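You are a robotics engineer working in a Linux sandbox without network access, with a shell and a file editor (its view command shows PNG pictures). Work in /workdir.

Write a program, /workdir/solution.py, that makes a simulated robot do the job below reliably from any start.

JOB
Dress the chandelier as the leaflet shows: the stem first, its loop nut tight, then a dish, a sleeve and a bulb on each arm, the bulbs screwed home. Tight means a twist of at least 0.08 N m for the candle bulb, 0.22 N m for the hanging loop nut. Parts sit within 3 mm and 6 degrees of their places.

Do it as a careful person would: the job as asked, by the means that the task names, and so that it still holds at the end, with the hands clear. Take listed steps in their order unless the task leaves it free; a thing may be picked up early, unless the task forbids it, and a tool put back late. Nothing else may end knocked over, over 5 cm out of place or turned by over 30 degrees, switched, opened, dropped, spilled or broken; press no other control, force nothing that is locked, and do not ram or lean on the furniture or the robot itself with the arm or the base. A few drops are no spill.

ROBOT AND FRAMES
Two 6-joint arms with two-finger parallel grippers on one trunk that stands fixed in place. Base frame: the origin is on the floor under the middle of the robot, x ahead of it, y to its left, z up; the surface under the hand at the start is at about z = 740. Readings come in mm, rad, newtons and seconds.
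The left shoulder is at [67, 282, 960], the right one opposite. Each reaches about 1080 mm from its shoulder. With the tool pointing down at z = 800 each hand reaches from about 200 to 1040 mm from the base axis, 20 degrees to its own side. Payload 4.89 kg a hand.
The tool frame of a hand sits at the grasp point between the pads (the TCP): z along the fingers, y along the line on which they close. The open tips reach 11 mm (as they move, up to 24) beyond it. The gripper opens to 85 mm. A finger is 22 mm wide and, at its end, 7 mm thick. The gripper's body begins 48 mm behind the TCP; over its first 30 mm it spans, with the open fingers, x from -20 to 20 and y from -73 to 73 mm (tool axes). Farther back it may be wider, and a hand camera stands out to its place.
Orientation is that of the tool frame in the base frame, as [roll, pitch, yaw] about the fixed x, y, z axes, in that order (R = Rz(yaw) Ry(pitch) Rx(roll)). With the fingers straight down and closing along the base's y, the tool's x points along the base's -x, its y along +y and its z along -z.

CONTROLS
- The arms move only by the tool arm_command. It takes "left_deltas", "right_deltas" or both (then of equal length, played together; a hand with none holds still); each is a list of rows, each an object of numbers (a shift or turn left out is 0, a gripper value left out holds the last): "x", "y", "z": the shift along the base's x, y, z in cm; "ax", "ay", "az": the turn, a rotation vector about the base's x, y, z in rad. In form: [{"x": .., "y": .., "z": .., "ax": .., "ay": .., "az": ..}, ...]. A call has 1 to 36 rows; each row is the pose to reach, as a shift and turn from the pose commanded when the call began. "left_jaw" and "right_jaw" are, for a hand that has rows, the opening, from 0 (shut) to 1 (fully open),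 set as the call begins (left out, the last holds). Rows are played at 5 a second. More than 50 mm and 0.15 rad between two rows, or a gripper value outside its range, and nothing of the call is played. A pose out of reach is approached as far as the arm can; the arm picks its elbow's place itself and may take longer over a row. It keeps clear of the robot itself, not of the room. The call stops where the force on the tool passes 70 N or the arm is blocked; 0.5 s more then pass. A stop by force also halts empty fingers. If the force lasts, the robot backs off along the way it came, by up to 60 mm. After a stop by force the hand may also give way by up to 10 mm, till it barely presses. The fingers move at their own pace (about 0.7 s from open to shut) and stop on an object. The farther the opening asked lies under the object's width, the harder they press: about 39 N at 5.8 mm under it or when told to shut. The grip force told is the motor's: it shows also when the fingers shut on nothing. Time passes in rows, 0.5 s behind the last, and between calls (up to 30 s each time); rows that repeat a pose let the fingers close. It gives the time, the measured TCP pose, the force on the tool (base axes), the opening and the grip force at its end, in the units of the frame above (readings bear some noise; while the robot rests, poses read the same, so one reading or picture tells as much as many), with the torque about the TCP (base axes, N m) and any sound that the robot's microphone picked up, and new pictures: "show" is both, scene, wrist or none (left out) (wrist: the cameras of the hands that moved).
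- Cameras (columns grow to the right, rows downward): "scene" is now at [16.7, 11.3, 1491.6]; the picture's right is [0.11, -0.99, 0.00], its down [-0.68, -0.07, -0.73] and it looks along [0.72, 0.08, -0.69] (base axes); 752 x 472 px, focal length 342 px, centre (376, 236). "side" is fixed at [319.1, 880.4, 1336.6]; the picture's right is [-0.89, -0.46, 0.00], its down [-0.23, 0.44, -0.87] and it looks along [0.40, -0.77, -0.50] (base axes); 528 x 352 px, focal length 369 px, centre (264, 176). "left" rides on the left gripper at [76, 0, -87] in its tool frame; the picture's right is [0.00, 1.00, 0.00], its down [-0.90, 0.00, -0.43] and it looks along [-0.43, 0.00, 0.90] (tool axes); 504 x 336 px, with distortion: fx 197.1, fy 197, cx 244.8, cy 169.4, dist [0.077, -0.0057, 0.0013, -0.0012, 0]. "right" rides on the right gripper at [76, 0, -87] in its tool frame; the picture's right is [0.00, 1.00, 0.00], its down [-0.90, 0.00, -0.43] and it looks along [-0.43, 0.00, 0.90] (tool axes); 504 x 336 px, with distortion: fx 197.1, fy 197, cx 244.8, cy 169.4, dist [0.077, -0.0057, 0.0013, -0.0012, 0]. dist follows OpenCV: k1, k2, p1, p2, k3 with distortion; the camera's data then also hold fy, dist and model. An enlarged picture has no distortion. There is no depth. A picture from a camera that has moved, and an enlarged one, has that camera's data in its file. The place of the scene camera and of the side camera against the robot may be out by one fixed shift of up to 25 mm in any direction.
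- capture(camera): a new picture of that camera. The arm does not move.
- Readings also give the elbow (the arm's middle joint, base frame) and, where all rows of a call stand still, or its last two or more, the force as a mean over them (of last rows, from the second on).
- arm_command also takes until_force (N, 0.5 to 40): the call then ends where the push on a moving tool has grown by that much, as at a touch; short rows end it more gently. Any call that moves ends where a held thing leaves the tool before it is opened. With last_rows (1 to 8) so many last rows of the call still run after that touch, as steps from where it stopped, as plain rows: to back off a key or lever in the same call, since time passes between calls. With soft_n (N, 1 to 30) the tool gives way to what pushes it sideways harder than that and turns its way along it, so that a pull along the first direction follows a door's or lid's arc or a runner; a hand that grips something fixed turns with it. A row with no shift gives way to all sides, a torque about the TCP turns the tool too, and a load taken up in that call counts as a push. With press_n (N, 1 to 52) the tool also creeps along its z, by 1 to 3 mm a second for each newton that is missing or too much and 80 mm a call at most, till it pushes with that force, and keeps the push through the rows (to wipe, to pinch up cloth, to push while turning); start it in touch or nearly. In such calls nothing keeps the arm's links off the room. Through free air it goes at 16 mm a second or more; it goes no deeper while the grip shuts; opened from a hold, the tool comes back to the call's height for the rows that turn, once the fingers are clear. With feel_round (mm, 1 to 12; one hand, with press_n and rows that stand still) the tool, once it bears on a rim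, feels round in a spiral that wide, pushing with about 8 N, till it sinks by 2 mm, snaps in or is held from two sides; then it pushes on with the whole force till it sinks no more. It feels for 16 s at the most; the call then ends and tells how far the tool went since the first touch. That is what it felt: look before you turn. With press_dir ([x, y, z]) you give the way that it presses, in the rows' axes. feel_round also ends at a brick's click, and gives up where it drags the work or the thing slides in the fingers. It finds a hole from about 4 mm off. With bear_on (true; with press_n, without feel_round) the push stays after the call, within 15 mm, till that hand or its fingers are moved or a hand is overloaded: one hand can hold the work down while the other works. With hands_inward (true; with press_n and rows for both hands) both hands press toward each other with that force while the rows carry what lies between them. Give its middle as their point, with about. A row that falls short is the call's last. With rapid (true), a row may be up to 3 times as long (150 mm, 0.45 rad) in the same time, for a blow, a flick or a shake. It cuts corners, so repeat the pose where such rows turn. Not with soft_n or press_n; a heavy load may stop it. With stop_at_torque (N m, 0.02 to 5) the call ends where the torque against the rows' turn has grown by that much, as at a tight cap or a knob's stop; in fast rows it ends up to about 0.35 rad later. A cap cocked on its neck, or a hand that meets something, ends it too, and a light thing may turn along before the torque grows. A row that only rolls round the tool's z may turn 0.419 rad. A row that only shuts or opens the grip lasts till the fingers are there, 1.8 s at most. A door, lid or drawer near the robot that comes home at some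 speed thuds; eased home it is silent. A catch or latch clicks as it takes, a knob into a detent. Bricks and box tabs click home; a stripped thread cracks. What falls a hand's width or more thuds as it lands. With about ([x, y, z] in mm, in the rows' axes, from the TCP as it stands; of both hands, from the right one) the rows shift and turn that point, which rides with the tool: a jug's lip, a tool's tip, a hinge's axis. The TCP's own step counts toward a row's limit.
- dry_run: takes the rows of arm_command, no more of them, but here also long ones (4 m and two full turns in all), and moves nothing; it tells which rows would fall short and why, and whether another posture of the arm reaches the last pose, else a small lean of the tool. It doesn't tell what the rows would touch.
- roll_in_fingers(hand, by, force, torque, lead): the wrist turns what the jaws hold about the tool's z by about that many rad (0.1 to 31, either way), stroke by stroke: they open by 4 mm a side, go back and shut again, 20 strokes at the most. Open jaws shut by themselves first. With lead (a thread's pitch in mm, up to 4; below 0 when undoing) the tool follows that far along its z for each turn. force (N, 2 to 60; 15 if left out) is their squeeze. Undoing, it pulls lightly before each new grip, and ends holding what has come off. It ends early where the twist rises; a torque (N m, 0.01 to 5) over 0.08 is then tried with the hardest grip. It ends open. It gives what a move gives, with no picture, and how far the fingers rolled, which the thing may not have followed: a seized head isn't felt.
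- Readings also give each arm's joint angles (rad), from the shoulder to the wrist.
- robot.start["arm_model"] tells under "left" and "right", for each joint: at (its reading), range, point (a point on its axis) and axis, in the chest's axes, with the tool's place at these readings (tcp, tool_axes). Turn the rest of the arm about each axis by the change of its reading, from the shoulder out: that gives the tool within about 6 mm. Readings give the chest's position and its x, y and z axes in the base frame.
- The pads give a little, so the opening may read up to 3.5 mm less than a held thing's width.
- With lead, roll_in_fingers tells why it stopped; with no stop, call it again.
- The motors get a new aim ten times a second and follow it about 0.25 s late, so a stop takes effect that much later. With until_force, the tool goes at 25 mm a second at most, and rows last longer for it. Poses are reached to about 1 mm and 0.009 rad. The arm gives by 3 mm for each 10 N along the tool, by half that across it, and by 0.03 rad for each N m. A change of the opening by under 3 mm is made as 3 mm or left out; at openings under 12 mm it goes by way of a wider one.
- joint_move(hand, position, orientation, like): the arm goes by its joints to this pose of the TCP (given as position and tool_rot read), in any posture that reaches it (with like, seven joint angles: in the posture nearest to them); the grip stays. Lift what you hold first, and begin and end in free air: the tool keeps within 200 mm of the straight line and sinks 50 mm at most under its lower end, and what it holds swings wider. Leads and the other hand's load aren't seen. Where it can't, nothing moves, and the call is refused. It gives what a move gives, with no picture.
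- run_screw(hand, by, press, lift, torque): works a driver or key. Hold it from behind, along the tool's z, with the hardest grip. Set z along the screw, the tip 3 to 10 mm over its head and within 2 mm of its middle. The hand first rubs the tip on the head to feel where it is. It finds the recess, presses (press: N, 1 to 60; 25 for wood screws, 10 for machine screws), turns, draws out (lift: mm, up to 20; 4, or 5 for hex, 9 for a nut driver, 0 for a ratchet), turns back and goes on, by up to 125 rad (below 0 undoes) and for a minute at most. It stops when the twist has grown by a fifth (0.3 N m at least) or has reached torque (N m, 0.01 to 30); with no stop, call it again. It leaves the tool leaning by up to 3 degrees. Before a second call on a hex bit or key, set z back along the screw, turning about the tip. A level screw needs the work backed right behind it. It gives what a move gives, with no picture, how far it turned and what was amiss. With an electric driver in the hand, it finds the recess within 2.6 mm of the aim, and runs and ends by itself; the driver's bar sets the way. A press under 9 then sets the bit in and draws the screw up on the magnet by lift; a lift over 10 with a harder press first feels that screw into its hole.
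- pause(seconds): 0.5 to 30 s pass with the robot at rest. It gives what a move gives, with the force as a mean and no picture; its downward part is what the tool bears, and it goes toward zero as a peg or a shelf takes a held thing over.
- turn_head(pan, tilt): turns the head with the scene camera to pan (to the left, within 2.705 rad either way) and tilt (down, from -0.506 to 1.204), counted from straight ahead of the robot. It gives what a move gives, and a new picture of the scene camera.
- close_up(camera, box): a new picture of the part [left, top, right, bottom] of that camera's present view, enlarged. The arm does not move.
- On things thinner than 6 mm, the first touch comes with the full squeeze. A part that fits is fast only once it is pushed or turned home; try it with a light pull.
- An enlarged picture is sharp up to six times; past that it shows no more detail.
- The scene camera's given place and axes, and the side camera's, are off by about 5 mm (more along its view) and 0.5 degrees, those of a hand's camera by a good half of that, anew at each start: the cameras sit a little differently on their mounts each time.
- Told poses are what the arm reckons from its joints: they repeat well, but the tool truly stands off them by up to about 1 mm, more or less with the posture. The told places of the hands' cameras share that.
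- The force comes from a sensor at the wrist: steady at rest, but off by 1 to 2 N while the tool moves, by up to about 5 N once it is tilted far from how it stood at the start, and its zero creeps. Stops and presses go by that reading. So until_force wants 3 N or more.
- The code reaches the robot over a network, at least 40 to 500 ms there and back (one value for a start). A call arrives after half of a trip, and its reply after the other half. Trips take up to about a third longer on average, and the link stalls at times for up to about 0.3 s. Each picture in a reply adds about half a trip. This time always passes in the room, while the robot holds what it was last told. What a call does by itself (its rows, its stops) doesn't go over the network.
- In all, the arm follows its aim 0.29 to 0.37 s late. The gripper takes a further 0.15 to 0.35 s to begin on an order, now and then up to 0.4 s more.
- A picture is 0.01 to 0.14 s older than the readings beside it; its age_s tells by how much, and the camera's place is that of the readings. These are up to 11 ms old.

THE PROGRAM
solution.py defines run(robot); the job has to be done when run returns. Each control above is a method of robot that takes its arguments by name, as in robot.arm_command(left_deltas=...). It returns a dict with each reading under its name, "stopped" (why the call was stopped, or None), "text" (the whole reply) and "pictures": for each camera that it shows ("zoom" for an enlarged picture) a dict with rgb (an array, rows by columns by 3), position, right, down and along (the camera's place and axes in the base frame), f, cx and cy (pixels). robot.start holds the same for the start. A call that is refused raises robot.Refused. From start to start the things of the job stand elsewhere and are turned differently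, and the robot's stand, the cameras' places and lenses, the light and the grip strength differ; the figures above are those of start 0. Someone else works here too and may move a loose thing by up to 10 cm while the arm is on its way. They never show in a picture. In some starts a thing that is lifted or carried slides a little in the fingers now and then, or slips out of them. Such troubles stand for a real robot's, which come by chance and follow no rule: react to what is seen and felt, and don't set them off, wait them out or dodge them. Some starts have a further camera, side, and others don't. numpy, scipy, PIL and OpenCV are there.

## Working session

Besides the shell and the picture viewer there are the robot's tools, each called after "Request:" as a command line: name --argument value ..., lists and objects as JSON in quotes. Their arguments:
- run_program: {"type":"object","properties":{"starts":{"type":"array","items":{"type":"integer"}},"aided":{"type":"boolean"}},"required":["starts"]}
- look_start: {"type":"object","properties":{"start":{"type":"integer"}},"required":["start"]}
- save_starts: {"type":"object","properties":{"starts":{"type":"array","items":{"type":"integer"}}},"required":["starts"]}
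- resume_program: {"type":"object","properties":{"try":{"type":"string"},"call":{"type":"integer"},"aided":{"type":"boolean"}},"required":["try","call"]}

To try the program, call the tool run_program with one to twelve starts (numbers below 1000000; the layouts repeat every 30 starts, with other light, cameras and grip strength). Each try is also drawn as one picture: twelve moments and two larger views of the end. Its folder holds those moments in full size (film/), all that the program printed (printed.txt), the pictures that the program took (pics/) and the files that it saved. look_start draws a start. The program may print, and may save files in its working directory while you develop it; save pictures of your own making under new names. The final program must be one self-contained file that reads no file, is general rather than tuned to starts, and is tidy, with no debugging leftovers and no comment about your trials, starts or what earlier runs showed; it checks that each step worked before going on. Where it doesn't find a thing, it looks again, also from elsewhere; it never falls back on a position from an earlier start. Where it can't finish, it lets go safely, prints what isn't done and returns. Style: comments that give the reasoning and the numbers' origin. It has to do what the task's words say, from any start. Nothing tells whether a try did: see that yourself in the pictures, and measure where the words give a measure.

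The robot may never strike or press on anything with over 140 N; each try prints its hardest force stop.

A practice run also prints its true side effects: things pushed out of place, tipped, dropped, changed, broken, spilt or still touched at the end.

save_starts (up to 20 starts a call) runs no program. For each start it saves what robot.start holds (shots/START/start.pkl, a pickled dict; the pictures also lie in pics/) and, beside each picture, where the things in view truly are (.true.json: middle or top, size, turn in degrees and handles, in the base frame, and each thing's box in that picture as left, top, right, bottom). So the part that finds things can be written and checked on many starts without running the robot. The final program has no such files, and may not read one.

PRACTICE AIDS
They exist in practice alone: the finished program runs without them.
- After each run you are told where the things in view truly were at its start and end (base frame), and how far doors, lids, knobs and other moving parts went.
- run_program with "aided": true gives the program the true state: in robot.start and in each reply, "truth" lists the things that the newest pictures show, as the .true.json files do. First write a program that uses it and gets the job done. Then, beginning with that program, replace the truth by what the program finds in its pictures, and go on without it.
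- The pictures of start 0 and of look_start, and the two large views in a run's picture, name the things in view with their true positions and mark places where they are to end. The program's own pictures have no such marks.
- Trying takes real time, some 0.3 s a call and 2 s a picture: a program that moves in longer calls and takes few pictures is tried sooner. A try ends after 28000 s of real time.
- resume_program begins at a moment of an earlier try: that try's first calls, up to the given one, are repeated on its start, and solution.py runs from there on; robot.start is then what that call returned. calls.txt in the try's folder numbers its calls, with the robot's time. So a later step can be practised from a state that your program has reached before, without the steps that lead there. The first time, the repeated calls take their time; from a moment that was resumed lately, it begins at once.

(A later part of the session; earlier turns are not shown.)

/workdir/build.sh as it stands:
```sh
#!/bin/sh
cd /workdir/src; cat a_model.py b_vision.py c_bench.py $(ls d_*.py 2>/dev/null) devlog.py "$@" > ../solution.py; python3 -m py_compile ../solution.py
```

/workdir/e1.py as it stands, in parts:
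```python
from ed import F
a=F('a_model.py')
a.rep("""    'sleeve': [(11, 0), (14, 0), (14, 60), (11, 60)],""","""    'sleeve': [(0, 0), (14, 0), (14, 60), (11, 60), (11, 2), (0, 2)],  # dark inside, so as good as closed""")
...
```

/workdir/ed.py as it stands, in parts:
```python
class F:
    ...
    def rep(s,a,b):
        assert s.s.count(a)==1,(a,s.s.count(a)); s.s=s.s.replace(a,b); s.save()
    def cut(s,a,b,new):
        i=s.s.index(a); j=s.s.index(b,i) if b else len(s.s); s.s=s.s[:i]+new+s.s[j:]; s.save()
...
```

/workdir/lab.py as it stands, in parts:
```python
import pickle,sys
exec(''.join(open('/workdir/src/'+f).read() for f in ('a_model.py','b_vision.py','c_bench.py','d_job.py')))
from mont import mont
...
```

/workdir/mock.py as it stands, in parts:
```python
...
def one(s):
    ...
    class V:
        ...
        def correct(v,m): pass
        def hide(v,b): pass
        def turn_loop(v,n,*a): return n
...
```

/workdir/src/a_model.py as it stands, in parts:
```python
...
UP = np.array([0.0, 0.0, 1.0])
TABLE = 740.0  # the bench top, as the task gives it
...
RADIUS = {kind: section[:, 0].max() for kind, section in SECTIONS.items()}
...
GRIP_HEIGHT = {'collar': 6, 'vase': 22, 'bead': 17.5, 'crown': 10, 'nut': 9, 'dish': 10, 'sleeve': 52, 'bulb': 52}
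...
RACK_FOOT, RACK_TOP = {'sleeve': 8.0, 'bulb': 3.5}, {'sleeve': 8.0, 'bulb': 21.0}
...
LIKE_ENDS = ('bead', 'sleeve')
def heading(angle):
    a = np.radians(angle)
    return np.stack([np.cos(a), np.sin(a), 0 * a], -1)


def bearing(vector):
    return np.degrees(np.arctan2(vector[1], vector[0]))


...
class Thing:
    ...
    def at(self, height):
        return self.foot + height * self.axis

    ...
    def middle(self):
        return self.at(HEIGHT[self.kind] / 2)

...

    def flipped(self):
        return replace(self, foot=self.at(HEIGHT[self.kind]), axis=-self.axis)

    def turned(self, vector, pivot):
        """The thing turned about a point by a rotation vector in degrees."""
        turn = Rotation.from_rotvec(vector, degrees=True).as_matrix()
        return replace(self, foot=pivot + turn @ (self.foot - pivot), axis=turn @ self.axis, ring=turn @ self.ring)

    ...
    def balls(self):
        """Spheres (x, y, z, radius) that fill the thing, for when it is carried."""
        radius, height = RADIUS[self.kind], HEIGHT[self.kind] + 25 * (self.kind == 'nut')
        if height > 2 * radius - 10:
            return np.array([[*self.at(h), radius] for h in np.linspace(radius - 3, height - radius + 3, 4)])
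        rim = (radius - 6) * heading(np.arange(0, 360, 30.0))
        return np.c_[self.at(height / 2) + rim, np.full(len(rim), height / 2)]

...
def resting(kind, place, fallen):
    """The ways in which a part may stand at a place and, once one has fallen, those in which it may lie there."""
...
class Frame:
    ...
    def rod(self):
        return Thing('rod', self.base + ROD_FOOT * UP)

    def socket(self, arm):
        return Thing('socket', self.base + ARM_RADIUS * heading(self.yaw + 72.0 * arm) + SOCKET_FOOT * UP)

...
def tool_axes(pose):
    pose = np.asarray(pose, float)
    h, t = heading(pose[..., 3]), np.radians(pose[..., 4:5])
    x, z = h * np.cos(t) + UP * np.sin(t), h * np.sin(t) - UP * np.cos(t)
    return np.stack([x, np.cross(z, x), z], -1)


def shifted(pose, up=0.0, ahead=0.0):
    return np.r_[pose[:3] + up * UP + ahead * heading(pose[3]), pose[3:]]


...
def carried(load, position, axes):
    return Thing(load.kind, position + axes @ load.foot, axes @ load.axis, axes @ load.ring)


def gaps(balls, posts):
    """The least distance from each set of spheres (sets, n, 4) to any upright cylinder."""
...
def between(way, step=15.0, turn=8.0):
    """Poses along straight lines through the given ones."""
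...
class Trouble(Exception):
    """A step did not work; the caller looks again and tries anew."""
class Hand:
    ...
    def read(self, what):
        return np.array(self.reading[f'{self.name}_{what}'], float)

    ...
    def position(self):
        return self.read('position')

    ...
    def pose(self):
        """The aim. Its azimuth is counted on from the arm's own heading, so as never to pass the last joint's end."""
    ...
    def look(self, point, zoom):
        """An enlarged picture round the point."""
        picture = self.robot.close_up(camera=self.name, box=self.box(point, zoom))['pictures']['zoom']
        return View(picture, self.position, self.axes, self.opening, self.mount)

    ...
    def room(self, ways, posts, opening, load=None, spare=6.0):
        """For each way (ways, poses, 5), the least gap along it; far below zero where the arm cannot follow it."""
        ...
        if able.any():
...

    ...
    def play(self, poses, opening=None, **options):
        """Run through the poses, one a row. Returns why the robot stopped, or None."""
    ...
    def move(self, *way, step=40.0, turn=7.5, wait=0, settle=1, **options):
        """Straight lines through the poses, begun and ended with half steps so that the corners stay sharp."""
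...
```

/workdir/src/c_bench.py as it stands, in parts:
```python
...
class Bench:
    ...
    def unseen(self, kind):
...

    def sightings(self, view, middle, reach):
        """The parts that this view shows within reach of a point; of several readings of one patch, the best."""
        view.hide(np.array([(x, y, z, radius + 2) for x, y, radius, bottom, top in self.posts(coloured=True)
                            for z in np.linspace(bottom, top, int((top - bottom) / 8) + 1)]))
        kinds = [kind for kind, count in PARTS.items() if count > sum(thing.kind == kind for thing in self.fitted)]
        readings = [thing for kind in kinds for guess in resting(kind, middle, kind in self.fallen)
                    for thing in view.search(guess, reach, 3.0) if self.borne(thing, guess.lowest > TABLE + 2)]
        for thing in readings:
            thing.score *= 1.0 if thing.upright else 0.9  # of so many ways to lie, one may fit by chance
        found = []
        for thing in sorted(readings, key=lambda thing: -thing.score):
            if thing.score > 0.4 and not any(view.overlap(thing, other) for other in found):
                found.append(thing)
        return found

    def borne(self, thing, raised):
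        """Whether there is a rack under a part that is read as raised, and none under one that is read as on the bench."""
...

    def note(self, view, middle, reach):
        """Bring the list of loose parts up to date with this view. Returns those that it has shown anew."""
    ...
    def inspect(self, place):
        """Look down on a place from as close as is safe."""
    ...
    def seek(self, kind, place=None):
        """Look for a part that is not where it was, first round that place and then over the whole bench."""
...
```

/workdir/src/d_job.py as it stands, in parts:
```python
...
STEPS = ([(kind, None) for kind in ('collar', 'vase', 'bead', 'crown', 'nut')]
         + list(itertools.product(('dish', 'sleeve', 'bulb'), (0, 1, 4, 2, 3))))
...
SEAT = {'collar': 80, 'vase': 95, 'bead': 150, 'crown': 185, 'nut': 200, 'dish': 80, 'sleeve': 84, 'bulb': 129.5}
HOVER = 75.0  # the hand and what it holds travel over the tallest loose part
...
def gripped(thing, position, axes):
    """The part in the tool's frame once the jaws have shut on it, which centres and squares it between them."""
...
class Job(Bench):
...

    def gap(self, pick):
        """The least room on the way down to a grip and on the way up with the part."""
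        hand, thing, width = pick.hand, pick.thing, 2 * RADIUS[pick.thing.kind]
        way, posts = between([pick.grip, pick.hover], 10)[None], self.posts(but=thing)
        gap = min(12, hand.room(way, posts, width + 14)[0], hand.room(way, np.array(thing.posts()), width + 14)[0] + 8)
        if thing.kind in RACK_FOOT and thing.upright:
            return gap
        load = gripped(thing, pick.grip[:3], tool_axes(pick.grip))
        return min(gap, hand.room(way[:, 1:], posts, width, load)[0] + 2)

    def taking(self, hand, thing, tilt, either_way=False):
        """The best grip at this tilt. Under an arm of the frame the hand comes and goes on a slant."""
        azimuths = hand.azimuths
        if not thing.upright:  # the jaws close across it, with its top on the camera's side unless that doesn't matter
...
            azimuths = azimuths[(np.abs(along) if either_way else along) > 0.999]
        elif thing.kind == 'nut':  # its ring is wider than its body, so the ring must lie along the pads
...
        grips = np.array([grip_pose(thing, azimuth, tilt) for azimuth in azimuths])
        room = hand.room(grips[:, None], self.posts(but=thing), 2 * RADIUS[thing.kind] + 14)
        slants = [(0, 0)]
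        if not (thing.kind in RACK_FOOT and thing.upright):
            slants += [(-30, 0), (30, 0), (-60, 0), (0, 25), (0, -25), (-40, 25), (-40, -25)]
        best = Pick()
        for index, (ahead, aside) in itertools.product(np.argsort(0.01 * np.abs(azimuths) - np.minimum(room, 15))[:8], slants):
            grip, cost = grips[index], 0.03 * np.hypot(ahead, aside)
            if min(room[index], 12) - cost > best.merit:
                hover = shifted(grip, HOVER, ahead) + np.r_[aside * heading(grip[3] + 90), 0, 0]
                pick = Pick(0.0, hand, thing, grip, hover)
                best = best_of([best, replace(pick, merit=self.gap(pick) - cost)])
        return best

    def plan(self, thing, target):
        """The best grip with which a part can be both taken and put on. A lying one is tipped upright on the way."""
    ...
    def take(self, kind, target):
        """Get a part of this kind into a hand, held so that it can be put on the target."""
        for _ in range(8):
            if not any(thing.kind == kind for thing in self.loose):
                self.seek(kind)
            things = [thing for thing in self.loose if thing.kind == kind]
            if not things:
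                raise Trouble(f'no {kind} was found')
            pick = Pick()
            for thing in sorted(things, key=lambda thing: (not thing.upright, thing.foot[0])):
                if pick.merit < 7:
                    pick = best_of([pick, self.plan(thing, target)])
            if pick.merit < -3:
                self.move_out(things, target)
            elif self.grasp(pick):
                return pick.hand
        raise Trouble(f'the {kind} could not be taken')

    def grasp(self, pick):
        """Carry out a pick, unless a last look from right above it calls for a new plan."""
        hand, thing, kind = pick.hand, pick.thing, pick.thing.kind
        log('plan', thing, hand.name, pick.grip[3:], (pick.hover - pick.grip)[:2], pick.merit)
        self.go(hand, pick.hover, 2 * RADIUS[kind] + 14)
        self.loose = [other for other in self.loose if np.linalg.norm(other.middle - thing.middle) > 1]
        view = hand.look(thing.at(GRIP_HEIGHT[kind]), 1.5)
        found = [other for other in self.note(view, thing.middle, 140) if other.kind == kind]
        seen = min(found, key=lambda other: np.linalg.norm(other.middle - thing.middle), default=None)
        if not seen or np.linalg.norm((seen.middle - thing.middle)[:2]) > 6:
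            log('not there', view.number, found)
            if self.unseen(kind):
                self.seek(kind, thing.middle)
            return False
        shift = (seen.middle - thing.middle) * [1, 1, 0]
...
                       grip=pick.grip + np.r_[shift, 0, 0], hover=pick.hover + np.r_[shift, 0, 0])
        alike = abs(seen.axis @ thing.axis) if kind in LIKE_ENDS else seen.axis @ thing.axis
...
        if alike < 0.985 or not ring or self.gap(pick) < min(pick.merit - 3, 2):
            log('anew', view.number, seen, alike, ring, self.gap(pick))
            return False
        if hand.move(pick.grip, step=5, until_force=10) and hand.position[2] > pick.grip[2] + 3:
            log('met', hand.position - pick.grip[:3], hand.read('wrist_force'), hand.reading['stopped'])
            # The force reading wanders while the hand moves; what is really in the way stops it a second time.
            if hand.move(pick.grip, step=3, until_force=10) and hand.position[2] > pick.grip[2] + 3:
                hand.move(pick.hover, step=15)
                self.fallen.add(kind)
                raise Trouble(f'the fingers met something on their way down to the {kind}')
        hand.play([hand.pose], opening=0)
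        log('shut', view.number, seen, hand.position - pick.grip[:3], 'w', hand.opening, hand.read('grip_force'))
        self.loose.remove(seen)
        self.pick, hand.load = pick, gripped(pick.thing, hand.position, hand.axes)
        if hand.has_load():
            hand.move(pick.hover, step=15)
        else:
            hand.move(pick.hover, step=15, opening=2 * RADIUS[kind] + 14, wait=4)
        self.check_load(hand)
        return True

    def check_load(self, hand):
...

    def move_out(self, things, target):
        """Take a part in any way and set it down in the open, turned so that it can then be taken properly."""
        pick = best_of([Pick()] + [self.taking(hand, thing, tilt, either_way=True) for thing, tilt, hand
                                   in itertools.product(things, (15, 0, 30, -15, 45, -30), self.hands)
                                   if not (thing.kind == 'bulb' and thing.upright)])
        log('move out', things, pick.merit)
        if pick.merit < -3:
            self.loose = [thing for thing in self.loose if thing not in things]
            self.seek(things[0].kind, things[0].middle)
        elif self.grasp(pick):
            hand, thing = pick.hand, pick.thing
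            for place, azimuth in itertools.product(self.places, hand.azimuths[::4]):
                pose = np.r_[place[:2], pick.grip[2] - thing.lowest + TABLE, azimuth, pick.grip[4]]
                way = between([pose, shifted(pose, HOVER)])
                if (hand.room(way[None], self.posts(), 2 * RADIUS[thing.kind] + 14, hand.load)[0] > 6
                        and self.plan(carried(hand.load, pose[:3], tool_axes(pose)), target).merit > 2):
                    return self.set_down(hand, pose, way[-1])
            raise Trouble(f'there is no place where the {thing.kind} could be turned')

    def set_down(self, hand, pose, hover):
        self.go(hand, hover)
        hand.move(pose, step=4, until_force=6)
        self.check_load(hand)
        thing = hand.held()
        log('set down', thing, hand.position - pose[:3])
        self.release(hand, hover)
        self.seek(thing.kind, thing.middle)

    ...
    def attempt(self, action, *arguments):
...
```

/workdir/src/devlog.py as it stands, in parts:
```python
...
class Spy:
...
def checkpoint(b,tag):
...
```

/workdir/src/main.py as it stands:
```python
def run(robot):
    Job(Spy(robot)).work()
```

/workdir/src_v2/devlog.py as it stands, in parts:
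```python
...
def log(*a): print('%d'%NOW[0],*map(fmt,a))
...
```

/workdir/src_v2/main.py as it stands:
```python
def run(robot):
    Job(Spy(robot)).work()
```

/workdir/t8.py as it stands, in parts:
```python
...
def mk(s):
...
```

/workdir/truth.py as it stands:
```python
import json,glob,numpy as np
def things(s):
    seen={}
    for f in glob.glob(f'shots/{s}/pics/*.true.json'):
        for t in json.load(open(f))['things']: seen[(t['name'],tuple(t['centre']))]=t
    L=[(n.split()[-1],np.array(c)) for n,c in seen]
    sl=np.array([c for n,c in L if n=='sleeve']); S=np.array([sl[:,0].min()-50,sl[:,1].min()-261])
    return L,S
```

```bash
cd /workdir && python3 - <<'EOF'
from ed import F
c=F('c_bench.py')
c.rep("""        for thing in readings:
            thing.score *= 1.0 if thing.upright else 0.9  # of so many ways to lie, one may fit by chance
""","""        for thing in readings:  # of so many ways to lie one may fit by chance, so a new one has to fit better
            if not thing.upright and not any(thing.like(other) for other in self.loose):
                thing.score *= 0.85
""")
a=F('a_model.py')
a.rep("""    def flipped(self):""",'''    def like(self, other):
        """Whether this is the other one, within 6 mm and 15 degrees."""
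        along = abs(self.axis @ other.axis) if self.kind in LIKE_ENDS else self.axis @ other.axis
        return self.kind == other.kind and np.linalg.norm((self.middle - other.middle)[:2]) < 6 and along > 0.966

    def flipped(self):''')
d=F('d_job.py')
d.cut("""        self.loose = [other for other in self.loose if np.linalg.norm(other.middle - thing.middle) > 1]""","""        if hand.move(pick.grip, step=5""","""        for other in filter(thing.like, self.loose):
            other.score = 0.0  # it has to show anew
        view = hand.look(thing.at(GRIP_HEIGHT[kind]), 1.5)
        seen = next(filter(thing.like, self.note(view, thing.middle, 140)), None)
        if not seen:
            log('not there', view.number, [other for other in self.loose if other.kind == kind])
            if self.unseen(kind):
                self.seek(kind, thing.middle)
            return False
        shift = (seen.middle - thing.middle) * [1, 1, 0]
        pick = replace(pick, thing=replace(thing, foot=thing.foot + shift, ring=seen.ring),
                       grip=pick.grip + np.r_[shift, 0, 0], hover=pick.hover + np.r_[shift, 0, 0])
        ring = kind != 'nut' or not thing.upright or abs(heading(pick.grip[3]) @ seen.ring) > 0.68
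        if not ring or self.gap(pick, spare=2.0) < min(pick.merit - 3, 2):
            log('anew', view.number, seen, ring, self.gap(pick, spare=2.0))
            return False
""")
d.cut("""    def gap(self, pick):""","""    def taking""",'''    def gap(self, pick, spare=8.0):
        """The least room on the way down to a grip and on the way up with the part."""
        hand, thing, width = pick.hand, pick.thing, 2 * RADIUS[pick.thing.kind]
        way, posts = between([pick.grip, pick.hover], 10)[None], self.posts(but=thing)
        gap = min(12, hand.room(way, posts, width + 14, spare=spare)[0],
                  hand.room(way, np.array(thing.posts()), width + 14, spare=spare)[0] + 8)
        if thing.kind in RACK_FOOT and thing.upright:
            return gap
        load = gripped(thing, pick.grip[:3], tool_axes(pick.grip))
        return min(gap, hand.room(way[:, 1:], posts, width, load, spare)[0] + 2)

''')
d.rep("""            things = [thing for thing in self.loose if thing.kind == kind]
            if not things:
                raise Trouble(f'no {kind} was found')
""","""            elif not any(thing.kind == kind and thing.upright for thing in self.loose):
                self.inspect(next(thing.middle for thing in self.loose if thing.kind == kind))  # it may have rolled on
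            things = [thing for thing in self.loose if thing.kind == kind]
            if not things:
                raise Trouble(f'no {kind} was found')
""")
EOF
cat > t17.py <<'EOF'
from t8 import *
def scene(s,kind,rng):
    b=mk(s); b.places=[t.foot.copy() for t in b.loose if t.kind not in RACK_FOOT]
    last=[i for i,(k,a) in enumerate(STEPS) if k==kind][-1]
    src=[t for t in b.loose if t.kind==kind]; origin=src[rng.integers(len(src))].foot if src else b.frame.base+[-50,-380,0]
    for k,a in STEPS[:last]:
        tg=b.frame.rod() if a is None else b.frame.socket(a); b.fitted.append(Thing(k,np.r_[tg.foot[:2],740+SEAT[k]]))
    b.loose=[t for t in b.loose if t.kind not in [k for k,a in STEPS[:last+1]]]
    a=STEPS[last][1]; target=b.frame.rod() if a is None else b.frame.socket(a)
    while True:
        opts=[t for t in resting(kind,origin+np.r_[rng.normal(0,55,2),0],True) if not t.upright]
        t=opts[rng.integers(len(opts))]; t=t.turned(rng.uniform(-10,10)*UP,t.middle)
        raised=t.lowest>742
        if not b.borne(t,raised): continue
        P=b.posts(); P=P[P[:,2]<100]
        if raised: P=P[P[:,4]>770]
        if gaps(t.balls()[None],P)[0]>-1: break
    b.loose.append(t); return b,t,target
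if __name__=='__main__':
  import builtins
  kind=sys.argv[1]
  for n in range(int(sys.argv[2])):
    rng=np.random.default_rng(n); b,t,target=scene(n%30,kind,rng); t0=time.time()
    p=b.plan(t,target); out='%d mid%s brg%d sl%d: '%(n,t.middle.round(),bearing(t.axis),np.degrees(np.arcsin(t.axis[2])))
    if p.merit>=-3: out+='direct %s %s m%.0f'%(p.hand.name[0],p.grip[3:].round(),p.merit)
    else:
        res=[]
        def grasp(pick): res.append('pick %s %s m%.0f'%(pick.hand.name[0],pick.grip[3:].round(),pick.merit)); b.loose.remove(t); b.pick=pick; pick.hand.load=gripped(pick.thing,pick.grip[:3],tool_axes(pick.grip)); return True
        b.grasp=grasp; b.set_down=lambda h,pose,hover: res.append('-> %s'%pose.round()); b.seek=lambda *a: res.append('NO PICK')
        globals()['log']=lambda *a: None
        import lab; lab.log=lambda *a: None
        try: b.move_out([t],target)
        except Trouble as e: res.append('NO PLACE')
        out+=' '.join(res)
    print(out,'%.0fs'%(time.time()-t0),flush=True)
EOF
(OMP_NUM_THREADS=1 timeout 560 python3 t17.py sleeve 16 > /tmp/a1.txt 2>&1; OMP_NUM_THREADS=1 timeout 300 python3 t17.py vase 8 >> /tmp/a1.txt 2>&1) & (OMP_NUM_THREADS=1 timeout 560 python3 t17.py bulb 16 > /tmp/a2.txt 2>&1;  OMP_NUM_THREADS=1 timeout 300 python3 t17.py nut 8 >> /tmp/a2.txt 2>&1); wait; cat /tmp/a1.txt /tmp/a2.txt
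```

```text
0 mid[893. 408. 762.] brg30 sl0: direct l [-150.  -45.] m10 0s
1 mid[935. 309. 762.] brg8 sl0: direct l [-170.  -45.] m0 1s
2 mid[933. 305. 762.] brg58 sl0: pick l [-300.   30.] m4 -> [722. 208. 767. -30.  30.] 2s
3 mid[809. 346. 754.] brg21 sl0: direct l [-160.  -45.] m9 0s
4 mid[860. 387. 762.] brg33 sl0: direct l [-145.  -35.] m8 1s
5 mid[877. 373. 762.] brg95 sl0: direct l [-265.  -45.] m8 1s
6 mid[820. 283. 754.] brg136 sl0: direct l [-225.  -45.] m9 0s
7 mid[966. 308. 762.] brg34 sl0: direct l [-145.  -45.] m2 0s
8 mid[1003.  464.  754.] brg134 sl0: direct l [-225.  -45.] m8 0s
9 mid[953. 266. 762.] brg148 sl0: direct l [-210.  -45.] m4 0s
10 mid[910. 344. 762.] brg152 sl0: direct l [-205.  -45.] m0 1s
11 mid[965. 486. 754.] brg30 sl0: direct l [-150.  -45.] m2 0s
12 mid[1008.  428.  754.] brg73 sl0: NO PICK 0s
13 mid[922. 355. 762.] brg35 sl0: direct l [-145.  -45.] m3 0s
14 mid[871. 488. 754.] brg24 sl0: direct l [-155.  -45.] m8 0s
15 mid[972. 294. 762.] brg156 sl0: direct l [-205.  -45.] m0 1s
0 mid[ 683. -222.  766.] brg-149 sl0: direct l [-150.  -45.] m9 1s
1 mid[ 749. -222.  766.] brg28 sl0: direct r [ 30. -25.] m8 1s
2 mid[ 742. -298.  766.] brg-88 sl0: direct r [270. -45.] m9 0s
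3 mid[ 798. -414.  766.] brg121 sl0: direct r [120. -45.] m11 0s
4 mid[ 667. -279.  764.] brg-68 sl-20: direct r [290. -50.] m7 1s
5 mid[ 685. -358.  766.] brg-44 sl0: direct r [315. -35.] m7 1s
6 mid[ 781. -174.  764.] brg-42 sl-20: pick l [-45.  15.] m12 NO PLACE 2s
7 mid[ 721. -247.  764.] brg34 sl-20: direct r [ 35. -45.] m8 0s
0 mid[ 893. -242.  780.] brg-89 sl-12: direct r [270. -57.] m0 1s
1 mid[ 935. -341.  780.] brg28 sl-12: pick r [30. 30.] m4 -> [706. 264. 767.  70.  30.] 1s
2 mid[ 933. -345.  778.] brg18 sl0: pick r [20. 30.] m4 -> [709. 337. 767.  70.  30.] 1s
3 mid[ 809. -304.  759.] brg-178 sl-12: direct r [180. -52.] m7 1s
4 mid[ 860. -263.  780.] brg-106 sl-12: direct r [255. -57.] m0 1s
5 mid[ 877. -277.  778.] brg-84 sl0: direct r [275. -45.] m8 0s
6 mid[ 926. -277.  778.] brg-8 sl0: pick r [170. -15.] m11 -> [704. 289. 766. 210. -15.] 1s
7 mid[ 966. -342.  780.] brg-105 sl-12: direct r [255. -57.] m3 1s
8 mid[ 860. -243.  779.] brg150 sl12: direct r [150. -33.] m3 0s
9 mid[ 953. -384.  779.] brg-151 sl12: direct r [210. -33.] m1 1s
10 mid[ 910. -306.  779.] brg-107 sl12: direct r [255. -33.] m1 0s
11 mid[ 874. -260.  780.] brg92 sl-12: pick r [95. 15.] m6 -> [696. 267. 766.  70.  15.] 2s
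12 mid[ 944. -208.  778.] brg-9 sl0: pick r [350.  30.] m8 -> [719. 304. 767.  70.  30.] 1s
13 mid[ 922. -295.  780.] brg-124 sl-12: direct r [235. -52.] m6 1s
14 mid[ 871. -162.  759.] brg144 sl-12: pick r [145.  15.] m5 -> [ 679. -289.  766.   30.   15.] 4s
15 mid[ 972. -356.  779.] brg-63 sl12: pick r [295.  30.] m4 -> [688. 358. 767.  70.  30.] 1s
0 mid[ 747. -307.  754.] brg130 sl0: direct r [130. -35.] m9 1s
1 mid[ 809. -305.  754.] brg8 sl0: pick r [190.   0.] m12 -> [ 702. -156.  765.   30.    0.] 1s
2 mid[ 800. -379.  754.] brg171 sl0: direct r [170. -35.] m7 1s
3 mid[ 902. -491.  754.] brg81 sl0: direct r [ 80. -15.] m5 1s
4 mid[ 754. -360.  755.] brg-108 sl-18: direct r [250. -43.] m4 1s
5 mid[ 746. -423.  754.] brg-144 sl0: direct r [215. -35.] m7 1s
6 mid[ 848. -252.  755.] brg-82 sl-17: NO PICK 1s
7 mid[ 790. -334.  754.] brg-105 sl0: direct r [255. -35.] m7 1s
```

```bash
cd /workdir && python3 - <<'EOF'
from ed import F
d=F('d_job.py')
d.cut("""    def move_out(self""","""    def set_down""",'''    def move_out(self, things, target):
        """Take a part in any way and set it down in the open, turned so that it can then be taken properly."""
        picks = [self.taking(hand, thing, tilt, any_way=True)
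                 for thing, tilt, hand in itertools.product(things, (15, 0, 30, -15, 45, -30, 55), self.hands)
                 if not (thing.kind == 'bulb' and thing.upright)]
        log('move out', things, [pick.merit for pick in picks])
        for pick in sorted((pick for pick in picks if pick.merit > -3), key=lambda pick: -pick.merit)[:5]:
            hand, thing = pick.hand, pick.thing
            load = gripped(thing, pick.grip[:3], tool_axes(pick.grip))
            places = sorted(self.places, key=lambda place: np.linalg.norm(place - thing.middle))
            for place, azimuth in itertools.product(places, hand.azimuths[::4]):
                pose = np.r_[place[:2], pick.grip[2] - thing.lowest + TABLE, azimuth, pick.grip[4]]
                way = between([pose, shifted(pose, HOVER)])
                if (hand.room(way[None], self.posts(but=thing), 2 * RADIUS[thing.kind] + 14, load, spare=10)[0] > 6
                        and self.plan(carried(load, pose[:3], tool_axes(pose)), target).merit > 2):
                    return self.grasp(pick) and self.set_down(hand, pose, way[-1])
        self.loose = [thing for thing in self.loose if thing not in things]  # perhaps it was misread
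        self.seek(things[0].kind, things[0].middle)

''')
d.rep("tilt, either_way=False):","tilt, any_way=False):")
d.cut("""        if not thing.upright:  # the jaws close across it""","""        elif thing.kind == 'nut':""","""        askew = np.zeros(len(azimuths))
        if not thing.upright:
            # The jaws close across it, with its top on the camera's side; from 20 degrees off they still square it.
            along = np.cos(np.radians(azimuths - bearing(thing.axis)))
            askew = np.degrees(np.arccos(np.abs(along) if any_way else along))
            azimuths, askew = azimuths[askew < 20], askew[askew < 20]
""")
d.rep("""            azimuths = azimuths[np.abs(heading(azimuths) @ thing.ring) > 0.8]
""","""            azimuths = azimuths[np.abs(heading(azimuths) @ thing.ring) > 0.8]
            askew = askew[:len(azimuths)]
""")
d.rep("""        for index, (ahead, aside) in itertools.product(np.argsort(0.01 * np.abs(azimuths) - np.minimum(room, 15))[:8], slants):
            grip, cost = grips[index], 0.03 * np.hypot(ahead, aside)
""","""        order = np.argsort(0.01 * np.abs(azimuths) + 0.4 * askew - np.minimum(room, 15))[:8]
        for index, (ahead, aside) in itertools.product(order, slants):
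            grip, cost = grips[index], 0.03 * np.hypot(ahead, aside) + 0.4 * max(askew[index] - 2.5, 0)
""")
d.cut("""        if hand.move(pick.grip, step=5""","""        hand.play([hand.pose], opening=0)
        log('shut'""","""        # The force reading wanders while the hand moves; what is really in the way stops it a second time.
        # A lying part may be propped on the edge of a rack, so there the tips may well touch down early.
        early = pick.grip[2] + (3 if thing.upright else 9)
        if all(hand.move(pick.grip, step=step, until_force=10) and hand.position[2] > early for step in (5, 3)):
            log('met', hand.position - pick.grip[:3], hand.read('wrist_force'), hand.reading['stopped'])
            hand.move(pick.hover, step=15)
            self.fallen.add(kind)
            raise Trouble(f'the fingers met something on their way down to the {kind}')
""")
EOF
sed -i 's/askew = np.zeros(len(azimuths))/askew = np.zeros(len(azimuths))/' src/d_job.py
cat > src/drop.py <<'EOF'
def run(robot):
    rng=np.random.default_rng(int(robot.start['pictures']['scene']['rgb'].sum())%100000)
    job=Job(Spy(robot)); old=job.grasp; todo=[0]
    def grasp(pick):
        ok=old(pick)
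        if ok and todo[0]:
            todo[0]-=1; hand=pick.hand
            hand.move(hand.pose+[*rng.uniform(-4,4,2),-12,0,rng.choice([-1,1])*rng.uniform(2,9)])
            hand.play([hand.pose]*4,opening=min(85,2*RADIUS[pick.thing.kind]+12)); hand.play([hand.pose],opening=0)
            log('DROPPED',pick.thing); job.check_load(hand)
        return ok
    job.grasp=grasp; job.screw=lambda thing: None
    job.attempt(job.measure)
    for i,(kind,arm) in enumerate(STEPS):
        checkpoint(job,'%02d'%i); todo[0]=int(kind=='nut' or kind in('sleeve','bulb') and arm in (1,2))
        try: job.attempt(job.step,kind,arm)
        except Trouble as t: log('FAILED',kind,t)
    print('.'*1500)
EOF
(OMP_NUM_THREADS=1 timeout 560 python3 t17.py sleeve 14 | tail -4 > /tmp/a1.txt 2>&1; OMP_NUM_THREADS=1 timeout 300 python3 t17.py vase 8 | tail -2 >> /tmp/a1.txt 2>&1) & (./build.sh main.py; OMP_NUM_THREADS=1 python3 mock.py -c 3 0 > /tmp/a2.txt 2>&1;  OMP_NUM_THREADS=1 timeout 300 python3 t17.py bulb 8 >> /tmp/a2.txt 2>&1); wait; cat /tmp/a1.txt /tmp/a2.txt; ./build.sh drop.py
```

```text
10 mid[910. 344. 762.] brg152 sl0: direct l [-205.  -45.] m0 1s
11 mid[965. 486. 754.] brg30 sl0: direct l [-150.  -45.] m2 0s
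12 mid[1008.  428.  754.] brg73 sl0: NO PICK 0s
13 mid[922. 355. 762.] brg35 sl0: direct l [-145.  -45.] m3 0s
6 mid[ 781. -174.  764.] brg-42 sl-20: direct r [305. -35.] m0 1s
7 mid[ 721. -247.  764.] brg34 sl-20: direct r [ 35. -45.] m8 1s
Traceback (most recent call last):
  File "/workdir/mock.py", line 89, in one
    try: G['run'](robot)
         ~~~~~~~~^^^^^^^
  File "solution.py", line 1409, in run
    Job(Spy(robot)).work()
    ~~~~~~~~~~~~~~~~~~~~^^
  File "solution.py", line 1346, in work
    self.attempt(self.measure)
    ~~~~~~~~~~~~^^^^^^^^^^^^^^
  File "solution.py", line 1333, in attempt
    return action(*arguments)
  File "solution.py", line 834, in measure
    self.note(view, view.eye, 500)
    ~~~~~~~~~^^^^^^^^^^^^^^^^^^^^^
  File "solution.py", line 866, in note
    found = self.sightings(view, middle, reach)
  File "solution.py", line 853, in sightings
    if thing.score > 0.4 and not any(view.overlap(thing, other) for other in found):
                                 ~~~^^^^^^^^^^^^^^^^^^^^^^^^^^^^^^^^^^^^^^^^^^^^^^^
  File "solution.py", line 853, in <genexpr>
    if thing.score > 0.4 and not any(view.overlap(thing, other) for other in found):
                                     ^^^^^^^^^^^^
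AttributeError: 'V' object has no attribute 'overlap'
Traceback (most recent call last):
  File "/workdir/mock.py", line 89, in one
    try: G['run'](robot)
         ~~~~~~~~^^^^^^^
  File "solution.py", line 1409, in run
    Job(Spy(robot)).work()
    ~~~~~~~~~~~~~~~~~~~~^^
  File "solution.py", line 1346, in work
    self.attempt(self.measure)
    ~~~~~~~~~~~~^^^^^^^^^^^^^^
  File "solution.py", line 1333, in attempt
    return action(*arguments)
  File "solution.py", line 834, in measure
    self.note(view, view.eye, 500)
    ~~~~~~~~~^^^^^^^^^^^^^^^^^^^^^
  File "solution.py", line 866, in note
    found = self.sightings(view, middle, reach)
  File "solution.py", line 853, in sightings
    if thing.score > 0.4 and not any(view.overlap(thing, other) for other in found):
                                 ~~~^^^^^^^^^^^^^^^^^^^^^^^^^^^^^^^^^^^^^^^^^^^^^^^
  File "solution.py", line 853, in <genexpr>
    if thing.score > 0.4 and not any(view.overlap(thing, other) for other in found):
                                     ^^^^^^^^^^^^
AttributeError: 'V' object has no attribute 'overlap'
3 sim 35 s, cpu 0 s, calls 11, pics 9, on frame 0
0 sim 36 s, cpu 0 s, calls 11, pics 9, on frame 0
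0 mid[ 893. -242.  780.] brg-89 sl-12: direct r [270. -57.] m0 1s
1 mid[ 935. -341.  780.] brg28 sl-12: pick r [30. 30.] m4 -> [ 821. -241.  767.  110.   30.] 3s
2 mid[ 933. -345.  778.] brg18 sl0: pick r [20. 30.] m4 -> [ 790. -375.  767.   10.   30.] 1s
3 mid[ 809. -304.  759.] brg-178 sl-12: direct r [180. -52.] m7 1s
4 mid[ 860. -263.  780.] brg-106 sl-12: direct r [255. -57.] m0 1s
5 mid[ 877. -277.  778.] brg-84 sl0: direct r [275. -45.] m8 0s
6 mid[ 926. -277.  778.] brg-8 sl0: pick r [170. -15.] m11 -> [ 822. -248.  766.   70.  -15.] 1s
7 mid[ 966. -342.  780.] brg-105 sl-12: direct r [255. -57.] m3 2s
```

```bash
cd /workdir && sed -i 's/        def hide(v,b): pass/        def hide(v,b): pass\n        def overlap(v,a,b): return np.linalg.norm(a.middle-b.middle)<10/' mock.py && ./build.sh main.py && (OMP_NUM_THREADS=1 python3 mock.py -c 3 12 & OMP_NUM_THREADS=1 python3 mock.py -c 0 25; wait) 2>&1 | tail; ./build.sh drop.py
```

```text
The chandelier is dressed.
3 sim 1145 s, cpu 22 s, calls 349, pics 75, on frame 20
The chandelier is dressed.
12 sim 1139 s, cpu 23 s, calls 347, pics 75, on frame 20
The chandelier is dressed.
0 sim 1098 s, cpu 25 s, calls 333, pics 75, on frame 20
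The chandelier is dressed.
25 sim 1089 s, cpu 23 s, calls 332, pics 75, on frame 20
```

Request:
run_program --starts '[12,14,15,16]' --aided true

```text
start 12: the program ran to its end; ended at 1334 s after 348 calls; force stops 0; side effects: none; picture: runs/018_start12/film.png
truly, at the start (base frame, mm): blue drip dish middle [762.0, 158.0, 748.0], turned -82.0 degrees; candle sleeve middle [890.0, 419.0, 778.0], turned -90.0 degrees; blue drip dish middle [719.0, 304.0, 748.0], turned -85.0 degrees; candle sleeve middle [890.0, 355.0, 778.0], turned -90.0 degrees; blue drip dish middle [699.0, 450.0, 748.0], turned -102.0 degrees; candle sleeve middle [890.0, 291.0, 778.0], turned -90.0 degrees; blue drip dish middle [919.0, 192.0, 748.0], turned -106.0 degrees; candle sleeve middle [950.0, 387.0, 778.0], turned -90.0 degrees; blue drip dish middle [797.0, 435.0, 748.0], turned -90.0 degrees; candle sleeve middle [950.0, 323.0, 778.0], turned -90.0 degrees; brass collar middle [758.0, -179.0, 747.0], turned -76.0 degrees; blue pottery vase middle [719.0, -279.0, 767.0], turned -100.0 degrees; white china bead middle [825.0, -227.0, 757.0], turned -108.0 degrees; brass crown middle [750.0, -97.0, 748.0], turned -109.0 degrees; candle bulb middle [890.0, -231.0, 791.0], turned -90.0 degrees; candle bulb middle [890.0, -295.0, 791.0], turned -90.0 degrees
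truly, at the end (base frame, mm): blue drip dish middle [879.0, -89.0, 828.0], turned 2.0 degrees; candle sleeve middle [879.0, -89.0, 854.0], turned -70.0 degrees; blue drip dish middle [879.0, 149.0, 828.0], turned -106.0 degrees; candle sleeve middle [965.0, 30.0, 854.0], turned -35.0 degrees; blue drip dish middle [965.0, 30.0, 828.0], turned -168.0 degrees; candle sleeve middle [879.0, 149.0, 854.0], turned -93.0 degrees; blue drip dish middle [739.0, -44.0, 828.0], turned -52.0 degrees; candle sleeve middle [739.0, -43.0, 854.0], turned -169.0 degrees; blue drip dish middle [739.0, 104.0, 828.0], turned -125.0 degrees; candle sleeve middle [739.0, 103.0, 854.0], turned -55.0 degrees; brass collar middle [840.0, 30.0, 827.0], turned -37.0 degrees; blue pottery vase middle [840.0, 29.0, 862.0], turned -49.0 degrees; white china bead middle [840.0, 30.0, 907.0], turned -78.0 degrees; brass crown middle [840.0, 31.0, 933.0], turned -113.0 degrees; candle bulb middle [965.0, 30.0, 924.0], turned 43.0 degrees; candle bulb middle [879.0, 149.0, 924.0], turned -111.0 degrees
5
1310 shut 89 bulb[ 837.  -292.4  768.7] s0.69 brg-127 slope-12 [-0.2  0.2 -0.6] w 33.50 39.0
1320 beside 90 az 45.00 12.00 held [1.2 3.1 0.1] [-0.2  0.1] 0.64 0.64 target [0.2 0.6] 0.69 w 33.50
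1325 down -1.12 of 6.60 [-1.2  0.7] [ 0.7  1.3 -0.1] w 33.50 row's line, as far along as the tool got
1326 down -1.42 of 6.60 [-1.   0.6] [0.8 1.6 0. ] w 33.50 row's line, as far along as the tool got
1329 feel 4.18 [-0.7  0. ] [2.2 1.  0.8] stopped in row 2 (right hand): it sank and bears again, or is held from two sides; the commanded pose is now the measured one t: 1329.8
left_position: [639.6, 399.9, 1060.0]
left_tool_rot: [3.14, -0.527, -0.18]
left_wrist_force: [0.2, -0.8, 0.7]
left_mean force: [0.28, -0.83, 0.75]
left_ft_torque: [0.1, 0.08, 0.06]
left_gripper_width: 85.3
left_grip_force: 0.1
left_joint angles: [-0.3, -0.014, 0.0, 2.009, 2.471, 1.335, 2.7
1331 down 4.18 of 6.60 [-0.7  0. ] [2.7 0.8 0.3] w 33.80 row's line, as far along as the tool got
1333 after 91 [-0.3  0.1  2.6] 0.94
............................................................................................................................................................................................................................................................................................................................................................................................................................................................................................................................................................................................................................................................................................................................................................................................................................................................................................................................................................................................................................................................................................................................................................................................................................................................................................................................................................................................................................................................................................................................................................

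start 14: the program ran to its end; ended at 2773 s after 489 calls; force stops 0; side effects: none; picture: runs/018_start14/film.png
truly, at the start (base frame, mm): blue drip dish middle [753.0, 168.0, 748.0], turned -62.0 degrees; candle sleeve middle [890.0, 419.0, 778.0], turned -90.0 degrees; blue drip dish middle [691.0, 351.0, 748.0], turned -105.0 degrees; candle sleeve middle [890.0, 355.0, 778.0], turned -90.0 degrees; blue drip dish middle [785.0, 493.0, 748.0], turned -65.0 degrees; candle sleeve middle [890.0, 291.0, 778.0], turned -90.0 degrees; blue drip dish middle [798.0, 271.0, 748.0], turned -93.0 degrees; candle sleeve middle [950.0, 387.0, 778.0], turned -90.0 degrees; blue drip dish middle [798.0, 400.0, 748.0], turned -86.0 degrees; candle sleeve middle [950.0, 323.0, 778.0], turned -90.0 degrees; brass collar middle [713.0, -93.0, 747.0], turned -54.0 degrees; blue pottery vase middle [832.0, -151.0, 767.0], turned -84.0 degrees; white china bead middle [679.0, -289.0, 757.0], turned -90.0 degrees; brass crown middle [930.0, -125.0, 748.0], turned -90.0 degrees; candle bulb middle [890.0, -231.0, 791.0], turned -90.0 degrees; candle bulb middle [890.0, -295.0, 791.0], turned -90.0 degrees
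truly, at the end (base frame, mm): blue drip dish middle [878.0, 149.0, 828.0], turned -52.0 degrees; candle sleeve middle [879.0, 149.0, 854.0], turned -109.0 degrees; blue drip dish middle [965.0, 30.0, 828.0], turned -160.0 degrees; candle sleeve middle [879.0, -89.0, 854.0], turned 169.0 degrees; blue drip dish middle [879.0, -89.0, 828.0], turned -49.0 degrees; candle sleeve middle [964.0, 30.0, 854.0], turned -19.0 degrees; blue drip dish middle [738.0, 103.0, 828.0], turned -118.0 degrees; candle sleeve middle [996.0, 556.0, 753.0], turned 162.0 degrees; blue drip dish middle [739.0, -43.0, 828.0], turned -130.0 degrees; candle sleeve middle [740.0, 104.0, 854.0], turned -114.0 degrees; brass collar middle [840.0, 30.0, 827.0], turned -13.0 degrees; blue pottery vase middle [840.0, 30.0, 862.0], turned -44.0 degrees; white china bead middle [840.0, 30.0, 907.0], turned -55.0 degrees; brass crown middle [840.0, 30.0, 933.0], turned -134.0 degrees; candle bulb middle [965.0, 30.0, 924.0], turned 35.0 degrees; candle bulb middle [739.0, -43.0, 924.0], turned 104.0 degrees
.15, -99.00, 4.53, -99.00, 3.79, -99.00, 4.15, -99.00, 3.45]
2548 plan bulb[ 888.5 -306.8  788.6] s0.78 brg-49 slope-11 right [310.  15.] [0. 0.] 4.53
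2630 shut 156 bulb[ 888.  -305.7  778.8] s0.92 brg-50 slope0 [-0.   0.   0.3] w 31.60 32.7
2647 set down bulb[ 636.4 -312.6  768.1] s0.00 brg30 slope-10 [ 0.1 -0.1  0.9]
2656 inspect 157 [nut[ 822.2 -288.5  757.9] s0.70 brg43 slope-18 ring130,9, bulb[ 636.9 -311.6  768. ] s0.68 brg30 slope-11]
2687 inspect 158 [nut[ 822.  -288.3  757.8] s0.85 brg42 slope-19 ring129,9, bulb[ 636.8 -311.8  766.8] s0.79 brg30 slope-10]
2687 plan bulb[ 636.8 -311.8  766.8] s0.79 brg30 slope-10 right [ 30.  -50.3] [0. 0.] 10.05
2757 shut 159 bulb[ 639.  -310.3  764.7] s0.65 brg30 slope-8 [-0.  -0.5  0.2] w 31.60 32.4
2764 beside 160 az 45.00 12.00 held [ 1.5  1.5 -0.8] [-0.4 -0.1] 0.78 0.78 target [-1.2  3.1] 0.21 w 31.60
2769 down 5.09 of 6.60 [-0.1 -1. ] [-2.8  1.3  2.5] w 31.60 row's line, as far along as the tool got
2772 after 161 [-0.  -0.4  2. ] 1.00
............................................................................................................................................................................................................................................................................................................................................................................................................................................................................................................................................................................................................................................................................................................................................................................................................................................................................................................................................................................................................................................................................................................................................................................................................................................................................................................................................................................................................................................................................................................................................................

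start 15: the program ran to its end; ended at 4057 s after 501 calls; force stops 0; side effects: none; picture: runs/018_start15/film.png
truly, at the start (base frame, mm): blue drip dish middle [795.0, 152.0, 748.0], turned -82.0 degrees; candle sleeve middle [890.0, 419.0, 778.0], turned -90.0 degrees; blue drip dish middle [688.0, 358.0, 748.0], turned -89.0 degrees; candle sleeve middle [890.0, 355.0, 778.0], turned -90.0 degrees; blue drip dish middle [722.0, 475.0, 748.0], turned -90.0 degrees; candle sleeve middle [890.0, 291.0, 778.0], turned -90.0 degrees; blue drip dish middle [759.0, 236.0, 748.0], turned -67.0 degrees; candle sleeve middle [950.0, 387.0, 778.0], turned -90.0 degrees; blue drip dish middle [773.0, 375.0, 748.0], turned -74.0 degrees; candle sleeve middle [950.0, 323.0, 778.0], turned -90.0 degrees; brass collar middle [680.0, -56.0, 747.0], turned -99.0 degrees; blue pottery vase middle [687.0, -283.0, 767.0], turned -84.0 degrees; white china bead middle [817.0, -258.0, 757.0], turned -109.0 degrees; brass crown middle [821.0, -128.0, 748.0], turned -121.0 degrees; candle bulb middle [890.0, -231.0, 791.0], turned -90.0 degrees; candle bulb middle [890.0, -295.0, 791.0], turned -90.0 degrees
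truly, at the end (base frame, mm): blue drip dish middle [739.0, -44.0, 828.0], turned -67.0 degrees; candle sleeve middle [965.0, 29.0, 854.0], turned -99.0 degrees; blue drip dish middle [965.0, 30.0, 828.0], turned -143.0 degrees; candle sleeve middle [738.0, 103.0, 854.0], turned -59.0 degrees; blue drip dish middle [879.0, 148.0, 828.0], turned -125.0 degrees; candle sleeve middle [879.0, 149.0, 854.0], turned -110.0 degrees; blue drip dish middle [879.0, -89.0, 828.0], turned -77.0 degrees; candle sleeve middle [879.0, -88.0, 854.0], turned -60.0 degrees; blue drip dish middle [739.0, 103.0, 828.0], turned -104.0 degrees; candle sleeve middle [739.0, -44.0, 854.0], turned 140.0 degrees; brass collar middle [840.0, 30.0, 827.0], turned -66.0 degrees; blue pottery vase middle [840.0, 30.0, 862.0], turned -34.0 degrees; white china bead middle [840.0, 30.0, 907.0], turned -103.0 degrees; brass crown middle [840.0, 30.0, 933.0], turned -97.0 degrees; candle bulb middle [965.0, 30.0, 924.0], turned 45.0 degrees; candle bulb middle [879.0, 149.0, 924.0], turned -113.0 degrees
2 [bulb[1117.5 -326.3  750.8] s0.80 brg-94 slope9]
3912 move out [bulb[1117.5 -326.3  750.8] s0.80 brg-94 slope9] [-99.00, -99.00, -99.00, -99.00, -99.00, -99.00, -99.00, -99.00, -99.00, -99.00, -99.00, -99.00, -99.00, -99.00]
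3942 inspect 173 [bulb[1117.5 -326.3  750.2] s0.68 brg-94 slope10]
3966 inspect 174 [bulb[1117.3 -326.2  750.7] s0.79 brg-94 slope9]
3966 move out [bulb[1117.3 -326.2  750.7] s0.79 brg-94 slope9] [-99.00, -99.00, -99.00, -99.00, -99.00, -99.00, -99.00, -99.00, -99.00, -99.00, -99.00, -99.00, -99.00, -99.00]
3998 inspect 175 [bulb[1117.5 -326.2  750.9] s0.67 brg-94 slope9]
4028 inspect 176 [bulb[1117.6 -326.4  750.7] s0.78 brg-94 slope9]
4028 move out [bulb[1117.6 -326.4  750.7] s0.78 brg-94 slope9] [-99.00, -99.00, -99.00, -99.00, -99.00, -99.00, -99.00, -99.00, -99.00, -99.00, -99.00, -99.00, -99.00, -99.00]
4056 inspect 177 [bulb[1117.8 -326.4  750.6] s0.66 brg-94 slope9]
4056 TROUBLE the bulb could not be taken []
4056 FAILED bulb the bulb could not be taken
............................................................................................................................................................................................................................................................................................................................................................................................................................................................................................................................................................................................................................................................................................................................................................................................................................................................................................................................................................................................................................................................................................................................................................................................................................................................................................................................................................................................................................................................................................................................................................

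start 16: the program ran to its end; ended at 1730 s after 432 calls; force stops 0; side effects: none; picture: runs/018_start16/film.png
truly, at the start (base frame, mm): blue drip dish middle [714.0, 193.0, 748.0], turned -85.0 degrees; candle sleeve middle [890.0, 419.0, 778.0], turned -90.0 degrees; blue drip dish middle [819.0, 223.0, 748.0], turned -98.0 degrees; candle sleeve middle [890.0, 355.0, 778.0], turned -90.0 degrees; blue drip dish middle [694.0, 473.0, 748.0], turned -98.0 degrees; candle sleeve middle [890.0, 291.0, 778.0], turned -90.0 degrees; blue drip dish middle [784.0, 301.0, 748.0], turned -87.0 degrees; candle sleeve middle [950.0, 387.0, 778.0], turned -90.0 degrees; blue drip dish middle [713.0, 382.0, 748.0], turned -103.0 degrees; candle sleeve middle [950.0, 323.0, 778.0], turned -90.0 degrees; brass collar middle [712.0, -219.0, 747.0], turned -104.0 degrees; blue pottery vase middle [718.0, -290.0, 767.0], turned -90.0 degrees; white china bead middle [680.0, -381.0, 757.0], turned -123.0 degrees; brass crown middle [817.0, -165.0, 748.0], turned -85.0 degrees; candle bulb middle [890.0, -231.0, 791.0], turned -90.0 degrees; candle bulb middle [890.0, -295.0, 791.0], turned -90.0 degrees
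truly, at the end (base frame, mm): blue drip dish middle [879.0, -89.0, 828.0], turned -44.0 degrees; candle sleeve middle [878.0, 149.0, 854.0], turned -119.0 degrees; blue drip dish middle [739.0, -44.0, 828.0], turned -127.0 degrees; candle sleeve middle [965.0, 30.0, 854.0], turned -35.0 degrees; blue drip dish middle [965.0, 30.0, 828.0], turned -164.0 degrees; candle sleeve middle [739.0, -44.0, 854.0], turned -37.0 degrees; blue drip dish middle [739.0, 103.0, 828.0], turned -111.0 degrees; candle sleeve middle [878.0, -90.0, 854.0], turned -55.0 degrees; blue drip dish middle [879.0, 149.0, 828.0], turned -133.0 degrees; candle sleeve middle [739.0, 104.0, 854.0], turned 157.0 degrees; brass collar middle [840.0, 30.0, 827.0], turned -141.0 degrees; blue pottery vase middle [840.0, 29.0, 862.0], turned -40.0 degrees; white china bead middle [840.0, 30.0, 907.0], turned -79.0 degrees; brass crown middle [840.0, 30.0, 933.0], turned -60.0 degrees; candle bulb middle [965.0, 30.0, 924.0], turned 44.0 degrees; candle bulb middle [743.0, 177.0, 756.0], turned 19.0 degrees
om two sides; the commanded pose is now the measured one t: 1652.4
left_position: [640.4, 400.2, 1059.8]
left_tool_rot: [3.138, -0.525, -0.175]
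left_wrist_force: [-0.9, -0.7, -0.2]
left_mean force: [-0.87, -0.67, 0.01]
left_ft_torque: [0.07, -0.1, 0.02]
left_gripper_width: 40.4
left_grip_force: 0.1
left_joint angles: [-0.3, -0.012, 0.0, 2.007, 2.47, 1.337
1654 down 4.93 of 6.60 [0.9 0.1] [ 0.  -0.9  0. ] w 32.80 row's line, as far along as the tool got
1656 after 96 [-0.  -0.1  0.2] 0.90
1656 == CK 19 419
1661 inspect 97 [bulb[ 951.9 -262.3  777. ] s0.79 brg98 slope0]
1661 plan bulb[ 951.9 -262.3  777. ] s0.79 brg98 slope0 right [100.  -19.3] [-17.7 -43.7] -2.90
1711 shut 98 bulb[ 952.2 -262.2  776. ] s0.84 brg99 slope2 [-0.2 -0.2  0.4] w 32.80 42.9
1719 beside 99 az 55.00 12.00 held [1.2 0.4 1.1] [0.8 0.7] 0.52 0.52 target [-3.4  0.8] 0.04 w 32.80
1725 down 5.11 of 6.60 [-0.6 -0.6] [-0.6 -1.7 -1. ] w 32.80 row's line, as far along as the tool got
1729 after 100 [-0.5 -0.8  0.8] 0.95
............................................................................................................................................................................................................................................................................................................................................................................................................................................................................................................................................................................................................................................................................................................................................................................................................................................................................................................................................................................................................................................................................................................................................................................................................................................................................................................................................................................................................................................................................................................................................................
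```

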